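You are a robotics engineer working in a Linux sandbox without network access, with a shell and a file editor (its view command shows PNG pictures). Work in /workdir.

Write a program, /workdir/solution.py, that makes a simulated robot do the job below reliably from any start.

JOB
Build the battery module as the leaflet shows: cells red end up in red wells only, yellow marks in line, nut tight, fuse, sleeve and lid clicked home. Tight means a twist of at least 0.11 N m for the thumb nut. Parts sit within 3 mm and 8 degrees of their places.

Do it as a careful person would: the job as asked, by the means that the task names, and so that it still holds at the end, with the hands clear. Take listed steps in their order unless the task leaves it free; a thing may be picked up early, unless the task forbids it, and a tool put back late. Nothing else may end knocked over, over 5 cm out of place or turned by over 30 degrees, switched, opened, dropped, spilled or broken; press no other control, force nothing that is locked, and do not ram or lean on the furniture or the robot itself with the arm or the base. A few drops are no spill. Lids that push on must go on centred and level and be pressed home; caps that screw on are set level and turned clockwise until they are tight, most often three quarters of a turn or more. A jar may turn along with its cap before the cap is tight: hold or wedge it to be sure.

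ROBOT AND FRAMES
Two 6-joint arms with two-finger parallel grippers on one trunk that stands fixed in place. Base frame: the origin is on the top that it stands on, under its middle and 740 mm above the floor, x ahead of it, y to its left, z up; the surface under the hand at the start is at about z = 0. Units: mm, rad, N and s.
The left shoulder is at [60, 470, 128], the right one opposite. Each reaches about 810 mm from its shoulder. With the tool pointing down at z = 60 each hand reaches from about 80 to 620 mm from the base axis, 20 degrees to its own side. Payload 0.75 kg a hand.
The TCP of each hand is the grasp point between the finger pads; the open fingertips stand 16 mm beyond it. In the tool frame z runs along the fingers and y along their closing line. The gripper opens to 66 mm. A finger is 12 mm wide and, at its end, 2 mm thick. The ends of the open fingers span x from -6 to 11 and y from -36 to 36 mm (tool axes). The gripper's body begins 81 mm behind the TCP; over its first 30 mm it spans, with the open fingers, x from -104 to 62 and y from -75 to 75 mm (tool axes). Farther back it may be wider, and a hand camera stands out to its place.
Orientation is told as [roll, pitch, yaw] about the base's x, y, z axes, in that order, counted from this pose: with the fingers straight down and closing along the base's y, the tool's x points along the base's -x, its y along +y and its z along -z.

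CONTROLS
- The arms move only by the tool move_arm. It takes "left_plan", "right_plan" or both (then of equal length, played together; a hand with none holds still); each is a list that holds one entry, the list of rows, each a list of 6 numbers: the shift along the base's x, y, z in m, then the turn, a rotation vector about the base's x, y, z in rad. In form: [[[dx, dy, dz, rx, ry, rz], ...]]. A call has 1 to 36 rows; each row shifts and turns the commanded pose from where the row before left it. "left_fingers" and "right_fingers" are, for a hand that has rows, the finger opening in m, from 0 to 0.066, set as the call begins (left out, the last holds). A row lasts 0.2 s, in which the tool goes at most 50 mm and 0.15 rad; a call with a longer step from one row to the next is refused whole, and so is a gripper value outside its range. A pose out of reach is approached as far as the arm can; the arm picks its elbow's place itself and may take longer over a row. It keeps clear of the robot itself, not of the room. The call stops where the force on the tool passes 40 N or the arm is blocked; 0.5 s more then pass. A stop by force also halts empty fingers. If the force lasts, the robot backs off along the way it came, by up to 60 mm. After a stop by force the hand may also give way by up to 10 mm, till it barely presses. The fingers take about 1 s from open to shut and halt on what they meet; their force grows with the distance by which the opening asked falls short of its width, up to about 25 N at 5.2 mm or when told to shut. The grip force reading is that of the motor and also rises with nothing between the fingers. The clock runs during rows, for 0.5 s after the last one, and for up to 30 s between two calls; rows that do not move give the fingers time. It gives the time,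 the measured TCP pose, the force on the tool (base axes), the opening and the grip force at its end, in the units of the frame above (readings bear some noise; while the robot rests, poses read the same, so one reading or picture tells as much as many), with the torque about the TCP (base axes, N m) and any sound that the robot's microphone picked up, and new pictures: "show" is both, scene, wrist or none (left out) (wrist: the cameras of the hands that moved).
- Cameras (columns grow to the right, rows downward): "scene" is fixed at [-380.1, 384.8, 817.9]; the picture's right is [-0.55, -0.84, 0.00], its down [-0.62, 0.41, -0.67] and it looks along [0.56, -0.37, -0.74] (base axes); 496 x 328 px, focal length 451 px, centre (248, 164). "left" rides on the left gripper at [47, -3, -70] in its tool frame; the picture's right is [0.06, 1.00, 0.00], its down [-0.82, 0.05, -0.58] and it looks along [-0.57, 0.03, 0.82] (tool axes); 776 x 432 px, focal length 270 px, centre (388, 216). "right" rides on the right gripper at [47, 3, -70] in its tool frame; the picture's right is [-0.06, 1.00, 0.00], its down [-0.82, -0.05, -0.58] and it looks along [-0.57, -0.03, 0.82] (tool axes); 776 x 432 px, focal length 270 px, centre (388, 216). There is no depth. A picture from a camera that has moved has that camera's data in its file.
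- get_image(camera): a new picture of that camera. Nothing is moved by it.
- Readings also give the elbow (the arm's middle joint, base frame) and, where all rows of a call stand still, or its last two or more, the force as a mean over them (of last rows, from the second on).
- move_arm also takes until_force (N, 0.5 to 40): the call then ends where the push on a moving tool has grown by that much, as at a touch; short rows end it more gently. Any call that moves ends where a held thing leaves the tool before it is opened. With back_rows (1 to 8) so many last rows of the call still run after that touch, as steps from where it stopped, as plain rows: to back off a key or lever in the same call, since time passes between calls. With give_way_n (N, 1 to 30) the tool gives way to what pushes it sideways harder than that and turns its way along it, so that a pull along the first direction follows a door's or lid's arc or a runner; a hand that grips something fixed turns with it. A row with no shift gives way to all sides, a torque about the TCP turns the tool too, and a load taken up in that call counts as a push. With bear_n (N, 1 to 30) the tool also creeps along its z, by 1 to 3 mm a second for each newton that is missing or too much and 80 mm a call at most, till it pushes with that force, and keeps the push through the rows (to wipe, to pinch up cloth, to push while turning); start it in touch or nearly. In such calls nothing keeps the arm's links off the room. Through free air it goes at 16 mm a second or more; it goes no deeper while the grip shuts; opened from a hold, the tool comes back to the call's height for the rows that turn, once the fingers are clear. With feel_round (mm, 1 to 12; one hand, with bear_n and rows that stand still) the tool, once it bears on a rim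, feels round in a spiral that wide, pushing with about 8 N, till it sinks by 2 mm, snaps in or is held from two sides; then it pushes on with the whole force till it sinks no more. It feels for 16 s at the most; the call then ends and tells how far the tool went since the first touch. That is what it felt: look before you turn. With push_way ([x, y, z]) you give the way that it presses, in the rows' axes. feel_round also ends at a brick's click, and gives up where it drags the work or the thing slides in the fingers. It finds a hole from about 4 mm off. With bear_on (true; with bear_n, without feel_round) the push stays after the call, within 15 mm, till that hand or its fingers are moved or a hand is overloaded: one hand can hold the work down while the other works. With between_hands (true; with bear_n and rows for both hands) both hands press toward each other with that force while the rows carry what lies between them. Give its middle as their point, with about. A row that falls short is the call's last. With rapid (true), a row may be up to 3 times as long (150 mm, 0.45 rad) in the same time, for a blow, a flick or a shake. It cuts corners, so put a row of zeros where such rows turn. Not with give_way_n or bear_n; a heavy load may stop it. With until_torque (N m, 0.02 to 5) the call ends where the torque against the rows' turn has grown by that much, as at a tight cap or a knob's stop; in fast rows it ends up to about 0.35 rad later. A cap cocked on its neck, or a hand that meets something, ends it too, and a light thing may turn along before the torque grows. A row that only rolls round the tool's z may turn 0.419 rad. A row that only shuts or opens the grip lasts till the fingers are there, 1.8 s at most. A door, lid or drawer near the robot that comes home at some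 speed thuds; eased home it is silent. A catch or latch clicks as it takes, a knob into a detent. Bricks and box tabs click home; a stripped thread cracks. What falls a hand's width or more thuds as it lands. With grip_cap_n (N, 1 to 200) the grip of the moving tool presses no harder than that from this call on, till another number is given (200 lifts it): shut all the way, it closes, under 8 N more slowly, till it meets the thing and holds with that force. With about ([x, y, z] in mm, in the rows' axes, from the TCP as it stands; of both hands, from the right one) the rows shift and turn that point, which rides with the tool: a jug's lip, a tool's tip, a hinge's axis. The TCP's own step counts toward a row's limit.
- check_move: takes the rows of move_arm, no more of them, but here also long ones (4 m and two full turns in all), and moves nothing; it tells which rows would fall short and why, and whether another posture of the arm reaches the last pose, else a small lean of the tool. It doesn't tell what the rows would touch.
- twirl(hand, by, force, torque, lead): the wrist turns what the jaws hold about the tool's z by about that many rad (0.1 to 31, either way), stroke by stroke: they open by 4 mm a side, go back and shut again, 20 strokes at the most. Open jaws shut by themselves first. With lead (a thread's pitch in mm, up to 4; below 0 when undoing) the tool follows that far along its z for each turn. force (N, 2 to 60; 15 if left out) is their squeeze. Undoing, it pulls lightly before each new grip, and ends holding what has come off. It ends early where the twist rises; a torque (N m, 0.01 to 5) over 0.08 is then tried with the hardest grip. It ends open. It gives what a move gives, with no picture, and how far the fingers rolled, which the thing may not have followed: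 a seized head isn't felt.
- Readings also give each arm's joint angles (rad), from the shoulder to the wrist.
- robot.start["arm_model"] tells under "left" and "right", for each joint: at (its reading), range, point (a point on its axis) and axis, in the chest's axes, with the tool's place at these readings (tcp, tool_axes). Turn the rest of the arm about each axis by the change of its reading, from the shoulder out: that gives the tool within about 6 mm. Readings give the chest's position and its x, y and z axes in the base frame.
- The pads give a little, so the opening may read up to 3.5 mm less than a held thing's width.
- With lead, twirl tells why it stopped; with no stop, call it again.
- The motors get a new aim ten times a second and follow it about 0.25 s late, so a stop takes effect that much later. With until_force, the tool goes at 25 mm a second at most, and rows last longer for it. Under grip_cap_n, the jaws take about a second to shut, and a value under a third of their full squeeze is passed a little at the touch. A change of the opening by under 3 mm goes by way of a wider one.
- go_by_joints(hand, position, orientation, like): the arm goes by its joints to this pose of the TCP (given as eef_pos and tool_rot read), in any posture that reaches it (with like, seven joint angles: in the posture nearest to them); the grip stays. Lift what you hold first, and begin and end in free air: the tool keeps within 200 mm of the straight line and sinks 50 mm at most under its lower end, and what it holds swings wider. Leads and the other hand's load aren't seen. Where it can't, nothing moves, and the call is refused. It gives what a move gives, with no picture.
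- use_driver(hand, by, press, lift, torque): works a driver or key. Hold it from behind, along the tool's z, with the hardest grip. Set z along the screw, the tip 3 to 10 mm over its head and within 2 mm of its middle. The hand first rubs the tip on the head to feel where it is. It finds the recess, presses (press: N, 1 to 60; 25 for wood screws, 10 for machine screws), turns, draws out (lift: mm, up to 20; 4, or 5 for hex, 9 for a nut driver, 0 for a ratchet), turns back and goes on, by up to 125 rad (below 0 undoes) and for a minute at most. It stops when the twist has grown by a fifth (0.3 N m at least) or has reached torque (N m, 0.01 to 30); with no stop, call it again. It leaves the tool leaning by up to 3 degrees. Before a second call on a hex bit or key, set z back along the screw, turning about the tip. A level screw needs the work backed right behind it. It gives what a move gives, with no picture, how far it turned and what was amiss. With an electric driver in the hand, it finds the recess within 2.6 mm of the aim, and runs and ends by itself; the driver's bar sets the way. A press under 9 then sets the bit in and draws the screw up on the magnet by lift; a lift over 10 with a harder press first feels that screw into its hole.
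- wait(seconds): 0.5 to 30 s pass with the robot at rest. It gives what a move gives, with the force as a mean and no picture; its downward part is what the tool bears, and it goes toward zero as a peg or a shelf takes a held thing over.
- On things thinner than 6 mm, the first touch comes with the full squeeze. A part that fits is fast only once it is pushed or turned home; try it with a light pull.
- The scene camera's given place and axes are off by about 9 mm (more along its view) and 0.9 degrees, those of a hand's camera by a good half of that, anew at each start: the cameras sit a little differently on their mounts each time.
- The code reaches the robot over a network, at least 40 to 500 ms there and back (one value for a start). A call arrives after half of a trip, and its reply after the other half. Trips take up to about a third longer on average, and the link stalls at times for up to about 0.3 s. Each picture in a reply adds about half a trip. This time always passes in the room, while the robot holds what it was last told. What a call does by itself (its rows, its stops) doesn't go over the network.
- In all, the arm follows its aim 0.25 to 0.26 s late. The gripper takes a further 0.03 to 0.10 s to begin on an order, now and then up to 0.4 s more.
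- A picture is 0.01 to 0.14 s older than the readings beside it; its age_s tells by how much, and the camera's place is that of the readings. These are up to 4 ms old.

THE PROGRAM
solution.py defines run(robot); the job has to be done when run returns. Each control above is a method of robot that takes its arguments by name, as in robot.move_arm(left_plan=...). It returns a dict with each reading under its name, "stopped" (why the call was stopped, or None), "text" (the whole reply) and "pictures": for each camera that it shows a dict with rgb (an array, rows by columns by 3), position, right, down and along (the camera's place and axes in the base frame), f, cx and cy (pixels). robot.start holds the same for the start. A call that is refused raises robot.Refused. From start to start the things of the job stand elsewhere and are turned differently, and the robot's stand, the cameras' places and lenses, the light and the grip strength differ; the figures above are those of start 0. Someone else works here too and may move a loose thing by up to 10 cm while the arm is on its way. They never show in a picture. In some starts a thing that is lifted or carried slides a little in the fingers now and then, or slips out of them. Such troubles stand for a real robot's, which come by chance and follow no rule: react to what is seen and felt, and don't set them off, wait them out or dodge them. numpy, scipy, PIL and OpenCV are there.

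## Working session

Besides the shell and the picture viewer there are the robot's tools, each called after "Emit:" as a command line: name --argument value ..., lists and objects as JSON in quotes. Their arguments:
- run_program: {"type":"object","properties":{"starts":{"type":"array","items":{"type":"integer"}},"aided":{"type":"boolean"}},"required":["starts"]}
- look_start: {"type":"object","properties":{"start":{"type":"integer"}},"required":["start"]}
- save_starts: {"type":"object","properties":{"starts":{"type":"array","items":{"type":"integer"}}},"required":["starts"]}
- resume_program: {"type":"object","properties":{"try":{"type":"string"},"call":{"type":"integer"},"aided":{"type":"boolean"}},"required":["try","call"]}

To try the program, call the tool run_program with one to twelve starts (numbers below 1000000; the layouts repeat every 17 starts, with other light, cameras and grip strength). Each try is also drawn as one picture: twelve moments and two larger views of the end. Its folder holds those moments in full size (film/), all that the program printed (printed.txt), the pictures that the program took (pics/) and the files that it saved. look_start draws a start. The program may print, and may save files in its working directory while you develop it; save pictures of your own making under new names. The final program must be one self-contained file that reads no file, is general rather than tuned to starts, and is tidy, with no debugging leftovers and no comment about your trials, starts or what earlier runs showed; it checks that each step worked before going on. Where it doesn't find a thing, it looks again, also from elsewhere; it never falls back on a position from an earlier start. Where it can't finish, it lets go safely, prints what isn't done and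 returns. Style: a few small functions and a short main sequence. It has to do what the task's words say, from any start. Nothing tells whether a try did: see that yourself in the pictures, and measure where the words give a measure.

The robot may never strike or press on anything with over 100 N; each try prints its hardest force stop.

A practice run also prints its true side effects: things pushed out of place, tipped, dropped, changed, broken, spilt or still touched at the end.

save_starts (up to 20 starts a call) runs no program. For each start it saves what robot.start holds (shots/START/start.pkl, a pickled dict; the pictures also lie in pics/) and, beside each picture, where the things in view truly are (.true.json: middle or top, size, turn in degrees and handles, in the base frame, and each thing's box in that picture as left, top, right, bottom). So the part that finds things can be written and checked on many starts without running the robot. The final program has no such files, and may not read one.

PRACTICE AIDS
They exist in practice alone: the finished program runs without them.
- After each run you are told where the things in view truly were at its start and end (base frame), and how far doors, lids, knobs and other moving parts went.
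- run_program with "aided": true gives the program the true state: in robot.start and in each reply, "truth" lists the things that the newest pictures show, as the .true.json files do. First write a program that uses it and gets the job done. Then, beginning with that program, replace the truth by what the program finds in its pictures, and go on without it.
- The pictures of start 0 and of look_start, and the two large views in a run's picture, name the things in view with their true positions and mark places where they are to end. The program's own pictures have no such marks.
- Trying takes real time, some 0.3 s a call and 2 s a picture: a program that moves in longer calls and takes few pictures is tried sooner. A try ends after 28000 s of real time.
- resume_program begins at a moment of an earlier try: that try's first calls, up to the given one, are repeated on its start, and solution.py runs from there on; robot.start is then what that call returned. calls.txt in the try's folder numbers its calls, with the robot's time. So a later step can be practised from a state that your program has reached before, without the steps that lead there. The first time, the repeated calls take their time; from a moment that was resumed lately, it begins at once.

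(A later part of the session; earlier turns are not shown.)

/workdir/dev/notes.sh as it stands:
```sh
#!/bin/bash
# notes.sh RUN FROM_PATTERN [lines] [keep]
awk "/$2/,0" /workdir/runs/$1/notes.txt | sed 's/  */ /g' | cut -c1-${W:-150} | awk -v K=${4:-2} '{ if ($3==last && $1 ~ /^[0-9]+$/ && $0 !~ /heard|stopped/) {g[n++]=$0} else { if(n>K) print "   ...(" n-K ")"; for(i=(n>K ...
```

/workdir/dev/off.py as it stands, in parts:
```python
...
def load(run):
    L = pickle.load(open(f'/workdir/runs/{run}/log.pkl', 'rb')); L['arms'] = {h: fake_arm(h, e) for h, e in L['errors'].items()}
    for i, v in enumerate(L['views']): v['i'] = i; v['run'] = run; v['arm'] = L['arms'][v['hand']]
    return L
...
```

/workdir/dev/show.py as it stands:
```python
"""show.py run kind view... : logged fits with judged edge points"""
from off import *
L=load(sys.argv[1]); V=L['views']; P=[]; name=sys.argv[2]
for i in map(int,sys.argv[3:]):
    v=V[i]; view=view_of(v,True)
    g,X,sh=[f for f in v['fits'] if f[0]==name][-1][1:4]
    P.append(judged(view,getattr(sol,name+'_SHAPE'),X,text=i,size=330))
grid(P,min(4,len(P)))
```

```bash
cd /workdir && dev/notes.sh 021_start10 "PLAN 180" 13 1; dev/notes.sh 021_start10 "PLAN 224" 12 1 | tail -n 5;  dev/notes.sh 021_start10 "PLAN 497" 75 1 | grep -v "fit JIG"; grep -E "^(==|TROUBLE|PLAN|   level)" runs/021_start10/notes.txt | sed 's/  */ /g' | cut -c1-120 | awk '/PLAN 497/,/step 11/'
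```

```text
PLAN 180 2.3 1s left cell build [121. 329. 69. -0. -15. 64.] [281. -23. 95. -0. -15. -90.]
 181 r travel [ 301.1 -449.9 247.2 -0.2 -17.2 0.5] F [5.6 2.3 5.5] w 65.8 
 182 l travel [120. 327.9 112.3 0. -15.2 63.1] F [ 1.9 -0.7 4.1] w 49.6 
 v53 fit CELL 0.90 n61 [121.5 329.4 -0.5 -0.4 -0.3 -11.4] d [-0.2 -1.3 -0.1 -3.4 0.7 -0. ]
 v53 fit CELL 0.00 n0 [121.3 330. 69.5 179.6 -0.3 -11.4] d [0. 0. 0. 0. 0. 0.]
 184 l take_hold [120.5 327.7 88.6 -0.2 -14.9 63.4] F [-0.7 -0.4 4.5] w 36.8 
 v54 fit CELL 0.87 n67 [121.4 329.2 -0.2 -0.4 -0.3 -11.4] d [-0.1 -0.3 0.3 -0.4 -0.4 0. ]
 186 l glide [120.7 326.5 81.9 -0.1 -15. 63.7] F [ 1.3 -0.6 4.6] w 36.8 
   ...(1)
 188 l glide [121.2 328.1 69.3 -0.1 -15. 63.6] F [-1.5 -1.4 4. ] w 36.8 
 189 l grip [121.2 328.2 69.1 -0.1 -15.2 63.6] F [ 0.6 -0.1 4.2] w 19.8 
 190 l lift [119.9 328. 95.5 0.6 -16. 63.9] F [-0.8 -3. 0.8] w 0.0 {'stopped': 'stopped in row 9 (left hand): the held thing left the tool; the comman
TROUBLE 190 stopped in row 9 (left hand): the held thing left the tool; the commanded pose is now the measured one
   ...(1)
 231 l glide [122.7 333.2 69.6 -0.3 -14.2 171.6] F [ 0.9 -0.7 4.1] w 36.6 
 232 l grip [122.6 333.3 69.4 -0.3 -14.2 171.6] F [ 0.2 -0.4 5.6] w 19.5 
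 233 l lift [123. 334.5 94.3 -1.3 -15. 171.3] F [1.4 0.9 0.1] w 0.0 {'stopped': 'stopped in row 9 (left hand): the held thing left the tool; the comma
TROUBLE 233 stopped in row 9 (left hand): the held thing left the tool; the commanded pose is now the measured one
PLAN 497 1.2 0s right control board build [ 302. -202. 27. 5. -5. 14.] [282. -3. 133. -0. -15. 90.]
 498 r travel [ 303.8 -202.5 68.1 5.2 -4.7 13.8] F [1.2 2. 4.1] w 66.0 
 v138 fit BOARD 0.90 n367 [ 300.2 -201.2 8.9 -10.2 5.3 -76.2] d [ 0.2 -1.8 -0.8 4.9 4. -3.5]
 500 r take_hold [ 300.9 -203. 45.2 5.1 -4.8 14. ] F [0.8 0.1 3.6] w 66.0 
 v139 fit BOARD 0.91 n368 [ 299.8 -201.3 9. -10.1 5.3 -76.2] d [-0.1 -0.5 -0. 1.3 -0.1 0.2]
 502 r glide [ 302.1 -200.9 35.7 5.2 -4.9 13.9] F [ 2.3 -0.3 3.6] w 66.0 
   ...(1)
 504 r glide [ 299.6 -203.5 26.5 5.1 -4.9 13.9] F [2. 1.4 3.5] w 66.0 
 505 r grip [ 299.5 -203.6 26.3 5.1 -4.9 13.9] F [1.7 1.2 3.6] w 54.3 
 506 r lift [ 298.9 -203.9 51. 4.2 -3.2 14.1] F [ 0.2 -1. -6.3] w 54.3 
 v140 fit BOARD 0.91 n350 [ 299.3 -202.6 33.3 -11.7 4.3 -75.9] d [ 0.3 0.7 0.1 1. -4.3 4.9]
 508 r travel [283.4 -4.1 175.6 -0.6 -14.9 90.5] F [-0.6 -2.7 0.8] w 54.3 
 v141 fit BOARD 0.92 n355 [284.4 -1. 157.7 0. -0.5 0.1] d [ 0. 0. 0. 0.4 -3. -1.2]
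 v141 fit PLATE 0.94 n107 [281.9 -2.1 85.5 -0.1 -0.2 -1.1] d [ -0.4 -0.6 -0. 0.3 0.1 -16.2]
 510 r insert [283.1 -5.2 163.3 -0.4 -14.6 90.1] F [6.4 9.7 2.8] w 54.3 
 v142 fit BOARD 0.91 n351 [284.2 -2. 145.8 -0.2 -0.5 -0.2] d [-0. -0. -0. -0.7 0.4 0.1]
 v142 fit PLATE 0.91 n69 [282. -1.9 85.6 -0.1 -0.2 -1.3] d [ 0. -0.1 -0. 0.2 -0. -2.7]
 512 r glide [280.8 -4. 159.2 -0.4 -14.7 89.9] F [4.8 8.6 1.3] w 54.3 
 513 r glide [280.6 -6.1 154.7 -0.1 -14.4 89.8] F [ 5.7 12.7 2.1] w 54.3 
 v143 fit BOARD 0.91 n344 [281.6 -3.2 137.2 -0.4 -0.2 -0.4] d [ 0. 0. 0. 0.6 -0.3 0.1]
 v143 fit PLATE 0.88 n35 [281.9 -1.8 85.6 -0.1 -0.2 -2.2] d [ -0.1 0.4 -0. 0.2 0.1 -15.7]
 515 r glide [280.9 -5.7 150.7 -0.3 -14.6 89.8] F [6. 9.4 1.5] w 54.3 
   ...(7)
 523 r glide [283.2 -4.6 141. -1.3 -16.8 89.9] F [ 1.6 6.4 12.8] w 54.3 
 level 8.5 offset [0 0 0] miss [1.1 1.5] error 0.0
 524 r insert [282.7 -6.8 150.4 -0.5 -14.7 89. ] F [ -6.1 -13.3 -3.7] w 54.3 
 v144 fit BOARD 0.91 n349 [283.7 -3.5 133.1 -0. -0.5 -1.4] d [-0. 0. -0. -0. 1.2 -0.2]
 v144 fit PLATE 0.78 n21 [283. -2.1 85.8 -0.1 -0.2 -2.2] d [ 1.2 -0.5 0. 0. 0.1 0. ]
 526 r glide [282.9 -5.2 147.5 -0.7 -15.2 88.9] F [3.2 3.8 3. ] w 54.3 
 527 r glide [282.6 -5.9 145.7 -0.8 -15. 89. ] F [2. 6.1 2.7] w 54.3 
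 v145 fit BOARD 0.91 n351 [283.9 -2.6 128.2 0.2 -0.7 -1.5] d [ 0. -0. -0. -0.4 -0. -0. ]
 v145 fit PLATE 0.82 n23 [283.5 -1.4 85.5 -0.1 -0.2 -2.2] d [ 0.3 0.9 0. -0.1 0. 0. ]
 529 r glide [282.7 -5.6 143.1 -0.9 -15.2 89. ] F [2.3 3.9 3.4] w 54.3 
   ...(2)
 532 r glide [283.3 -4.2 141.3 -1. -15.8 89. ] F [ 2.8 6.3 10. ] w 54.3 
 level 8.8 offset [0 0 0] miss [-0.1 1.6] error 0.0
 533 r insert [282.7 -7.2 148.7 -0.5 -14.6 89.1] F [-4.9 -9.7 -5. ] w 54.3 
 v146 fit BOARD 0.92 n356 [283.6 -4.2 131.1 -0.2 -0.5 -1.3] d [-0. -0. 0. -0.2 -0.1 0. ]
 v146 fit PLATE 0.81 n22 [283. -2.6 85.7 -0.1 -0.2 -2.2] d [-0.5 -1.1 -0. 0.1 -0. -0. ]
 535 r glide [283.4 -5.8 149.4 -0.6 -14.7 88.6] F [ -5.2 -12.8 -4. ] w 54.3 
   ...(2)
 538 r glide [282.7 -7.2 144.6 -0.5 -14.5 88.5] F [ 6. 11.9 1.8] w 54.3 
 v147 fit BOARD 0.91 n345 [284. -4.1 127.4 -0.3 -0.5 -1.8] d [ 0. 0. 0. 0.6 -0.6 0.1]
 v147 fit PLATE 0.69 n25 [283.4 -2.6 85.8 -0.1 -0.2 -3. ] d [ 0.5 -0.2 -0. -0.1 -0. -13.2]
 540 r glide [283. -6.7 141.9 -0.6 -14.8 88.5] F [4.8 8.9 2.5] w 54.3 
   ...(4)
 545 r glide [283.2 -6. 141. -1.1 -16.2 88.9] F [3.2 9.1 9.2] w 54.3 
 level 8.3 offset [0.5 0. 0. ] miss [-0.7 1. ] error 0.0
 546 r insert [283.4 -7.3 150.5 -0.5 -14.7 89.3] F [ -6.1 -11.7 -3.7] w 54.3 
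 v148 fit BOARD 0.91 n352 [284.5 -4.2 133.1 0. -0.6 -1.2] d [ 0. 0. 0. 0.9 0.1 -0.1]
 v148 fit PLATE 0.86 n24 [283.6 -2.5 85.6 -0.1 -0.2 -3. ] d [ 0.2 0. -0. 0. 0. 0. ]
 548 r glide [284.7 -6. 148.3 -0.8 -15.3 89. ] F [2. 2.5 2.4] w 54.3 
 549 r glide [284.4 -6.4 145.6 -0.7 -15.1 88.9] F [1.9 2.7 2.9] w 54.3 
 v149 fit BOARD 0.92 n354 [285.6 -3. 128.3 0.5 -0.8 -1.6] d [-0. 0. -0. 0.1 0.2 0.1]
 v149 fit PLATE 0.77 n20 [284.9 -1.5 85.6 -0.1 -0.2 -3. ] d [ 1.3 1. 0. -0.1 0.1 -0. ]
 551 r glide [283.9 -5.4 142. -0.9 -15.5 88.8] F [1.2 1.2 3.8] w 54.3 
   ...(1)
 553 r glide [284.2 -4.4 141.5 -1. -15.8 88.9] F [1.9 5.5 9. ] w 54.3 
 level 9.0 offset [-0.5 0.4 0. ] miss [-0.1 1.2] error 0.0
 554 r insert [284.1 -6.4 150.1 -0.4 -14.6 87.9] F [ -7.4 -11.2 -4.7] w 54.3 
 v150 fit BOARD 0.91 n352 [285.3 -3.2 132.8 -0.1 -0.4 -2.4] d [-0. -0. 0. 0.1 0. -0.1]
 v150 fit PLATE 0.79 n23 [284.6 -1.7 85.6 -0.1 -0.2 -3. ] d [-0.3 -0.1 0. -0. -0. 0. ]
 556 r glide [284.8 -4.7 149.6 -0.7 -15. 87.5] F [ 0.1 -1.2 0.7] w 54.3 
 557 r glide [284.1 -5.9 147. -0.6 -14.7 87.6] F [2.7 7.6 3.7] w 54.3 
 v151 fit BOARD 0.92 n354 [285.2 -3. 129.7 -0. -0.5 -2.8] d [-0. -0. -0. -0.5 0.8 0. ]
PLAN 497 1.2 0s right control board build [ 302. -202. 27. 5. -5. 14.] [282. -3. 133. -0. -15. 90.]
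 level 8.5 offset [0 0 0] miss [1.1 1.5] error 0.0
 level 8.8 offset [0 0 0] miss [-0.1 1.6] error 0.0
 level 8.3 offset [0.5 0. 0. ] miss [-0.7 1. ] error 0.0
 level 9.0 offset [-0.5 0.4 0. ] miss [-0.1 1.2] error 0.0
 level 8.5 offset [ 0.1 -0.7 0. ] miss [-0.5 1.6] error 0.0
 level 9.0 offset [0.5 0.7 0. ] miss [-0.2 0.7] error 0.0
 level 8.8 offset [-0.9 -0.2 0. ] miss [-0. 1.1] error 0.0
 level 9.0 offset [ 0.9 -0.6 0. ] miss [-0.7 1.6] error 0.0
 level 9.0 offset [-0.3 1.1 0. ] miss [0.2 0.8] error 0.0
 level 8.5 offset [-0.6 -1.1 0. ] miss [-0.3 0.5] error 0.0
 level 9.2 offset [1.3 0.5 0. ] miss [-0. 0.5] error 0.0
 level 1.5 offset [-1.4 0.6 0. ] miss [0.4 1.5] error 0.0
== step 11 thumb nut 639
```

```bash
cd /workdir/dev && cat > t1.py <<'E'
"""t1.py run from to names... : truth per view"""
import pickle,sys
V=pickle.load(open(f'/workdir/runs/{sys.argv[1]}/log.pkl','rb'))['views']
for i in range(int(sys.argv[2]),min(len(V),int(sys.argv[3])+1)):
    print(i,*[f"{t['name'].split()[-1]} {[int(c) for c in t['centre']]} y{t['yaw']:.0f} t{t['tilt']} z{t['foot_top_z'][0]:.0f}" for t in V[i]['truth'] or [] if any(n in t['name'] for n in sys.argv[4:])],sep=' | ')
E
python t1.py 021_start10 142 166 control plate pillar | sed -n '1~2p' | cut -c1-170; cd ..; grep -E "^  (51[5-9]|52[0-3]) " runs/021_start10/notes.txt | sed 's/  */ /g'; grep -B14 "level 1.5" runs/021_start10/notes.txt | sed 's/  */ /g'; cd dev; python show.py 021_start10 BOARD 143 147 163 165
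```

```text
142 | plate [285, -1, 110] y-91 t0 z85 | pillar [263, 0, 107] y53 t0 z99 | board [287, -1, 152] y-90 t1 z144
144 | plate [287, -1, 110] y-90 t0 z85 | pillar [265, -1, 107] y54 t0 z99 | board [287, -2, 139] y-91 t1 z131
146 | plate [286, -2, 110] y-90 t1 z85 | pillar [265, -2, 107] y54 t1 z99 | board [287, -2, 138] y-91 t1 z129
148 | plate [287, -2, 110] y-91 t1 z85 | pillar [265, -2, 108] y54 t1 z100 | board [288, -3, 140] y-91 t1 z131
150 | plate [288, -1, 110] y-91 t0 z85 | pillar [266, -1, 107] y53 t0 z99 | board [289, -2, 139] y-92 t1 z131
152 | plate [288, -1, 110] y-91 t1 z85 | pillar [267, -1, 107] y53 t1 z99 | board [289, -2, 139] y-93 t1 z131
154 | plate [289, 0, 110] y-90 t0 z85 | pillar [267, 0, 107] y54 t0 z99 | board [289, -1, 140] y-90 t1 z132
156 | plate [288, -1, 110] y-90 t1 z85 | pillar [266, -1, 107] y54 t1 z99 | board [288, -1, 141] y-90 t1 z133
158 | plate [289, -2, 111] y-91 t1 z85 | pillar [268, -1, 108] y53 t1 z100 | board [290, -3, 140] y-92 t1 z132
160 | plate [289, -1, 110] y-91 t1 z85 | pillar [267, 0, 107] y53 t1 z99 | board [290, -1, 139] y-92 t1 z131
162 | plate [287, -2, 110] y-91 t1 z85 | pillar [266, -2, 107] y54 t1 z99 | board [288, -2, 139] y-89 t1 z131
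164 | plate [289, -1, 110] y-90 t1 z85 | pillar [268, -1, 108] y54 t1 z100 | board [290, -2, 141] y-89 t1 z132
166 | plate [288, 1, 110] y-90 t0 z85 | pillar [266, 0, 107] y54 t0 z99 | board [288, 1, 123] y-89 t0 z115
 515 r glide [280.9 -5.7 150.7 -0.3 -14.6 89.8] F [6. 9.4 1.5] w 54.3 
 516 r glide [280.8 -5.7 149.6 -0.3 -14.7 89.8] F [ 4.2 10. 1.7] w 54.3 
 517 r glide [281.7 -5.9 149.7 -0.3 -14.7 89.8] F [1.7 6.4 1.3] w 54.3 
 518 r glide [281.6 -6.2 147.7 -0.3 -14.7 89.9] F [ 4. 10. 2.6] w 54.3 
 519 r glide [282.1 -7.1 143.4 -0.3 -14.8 89.9] F [2.1 6.2 2.6] w 54.3 
 520 r glide [282.6 -6. 141.3 -0.6 -15.3 89.8] F [ 4.3 10.1 6.2] w 54.3 
 521 r glide [283. -5.3 141.4 -0.7 -15.7 89.7] F [4.2 8.5 8.5] w 54.3 
 522 r glide [283. -5.1 141.2 -1. -16.2 89.7] F [ 2.5 7.9 10.1] w 54.3 
 523 r glide [283.2 -4.6 141. -1.3 -16.8 89.9] F [ 1.6 6.4 12.8] w 54.3 
 v164 fit JIG 0.85 n46 [281.4 -0.3 0.2 -0. 0. -0. ] d [-0.9 -1.5 0.2 -0. 0.7 -0.3]
 v164 fit PLATE 0.71 n17 [285.8 -1.5 85.9 -0.1 -0.2 0.1] d [ 0.5 -0.6 -0. 0.1 0. 0. ]
 623 r glide [285.9 -3.4 149.6 -1. -15. 92. ] F [7. 9.9 2.1] w 54.3 
 624 r glide [284.4 -5. 143.4 -0.8 -14.7 91.8] F [ 8.3 13.5 1.4] w 54.3 
 v165 fit BOARD 0.90 n342 [285.2 -1.9 125.8 0. -0.8 1.4] d [ 0. 0. -0. -0.2 -0.1 0.1]
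 v165 fit JIG 0.87 n45 [281.4 -0.5 -0.3 0. 0. -0. ] d [-0.9 -1.7 -0.3 0.2 0.3 -0.4]
 v165 fit PLATE 0.62 n20 [285.3 -0.8 85.5 -0.1 -0.2 0.1] d [-0.5 1. 0. -0.1 -0. 0. ]
 626 r glide [283.3 -4.5 140.7 -1. -14.9 91.8] F [ 6.6 11. 0.8] w 54.3 
 627 r glide [283.7 -4. 140.5 -1.1 -15.1 92. ] F [3.2 8.3 2.3] w 54.3 
 628 r glide [284.1 -4.7 137.4 -1.1 -15.1 92. ] F [3.8 9. 2.3] w 54.3 
 629 r glide [284.3 -4.5 135. -1.2 -15.4 92. ] F [2.9 5.7 3.9] w 54.3 
 630 r glide [284.7 -3. 134.1 -1.3 -15.8 91.9] F [2.7 6.4 6.1] w 54.3 
 631 r glide [284.6 -3.1 133.9 -1.5 -16.3 91.9] F [2.8 6.8 9.3] w 54.3 
 632 r glide [284.4 -3.1 133.9 -1.7 -16.9 91.9] F [ 1.5 3.9 13.3] w 54.3 
 level 1.5 offset [-1.4 0.6 0. ] miss [0.4 1.5] error 0.0
```

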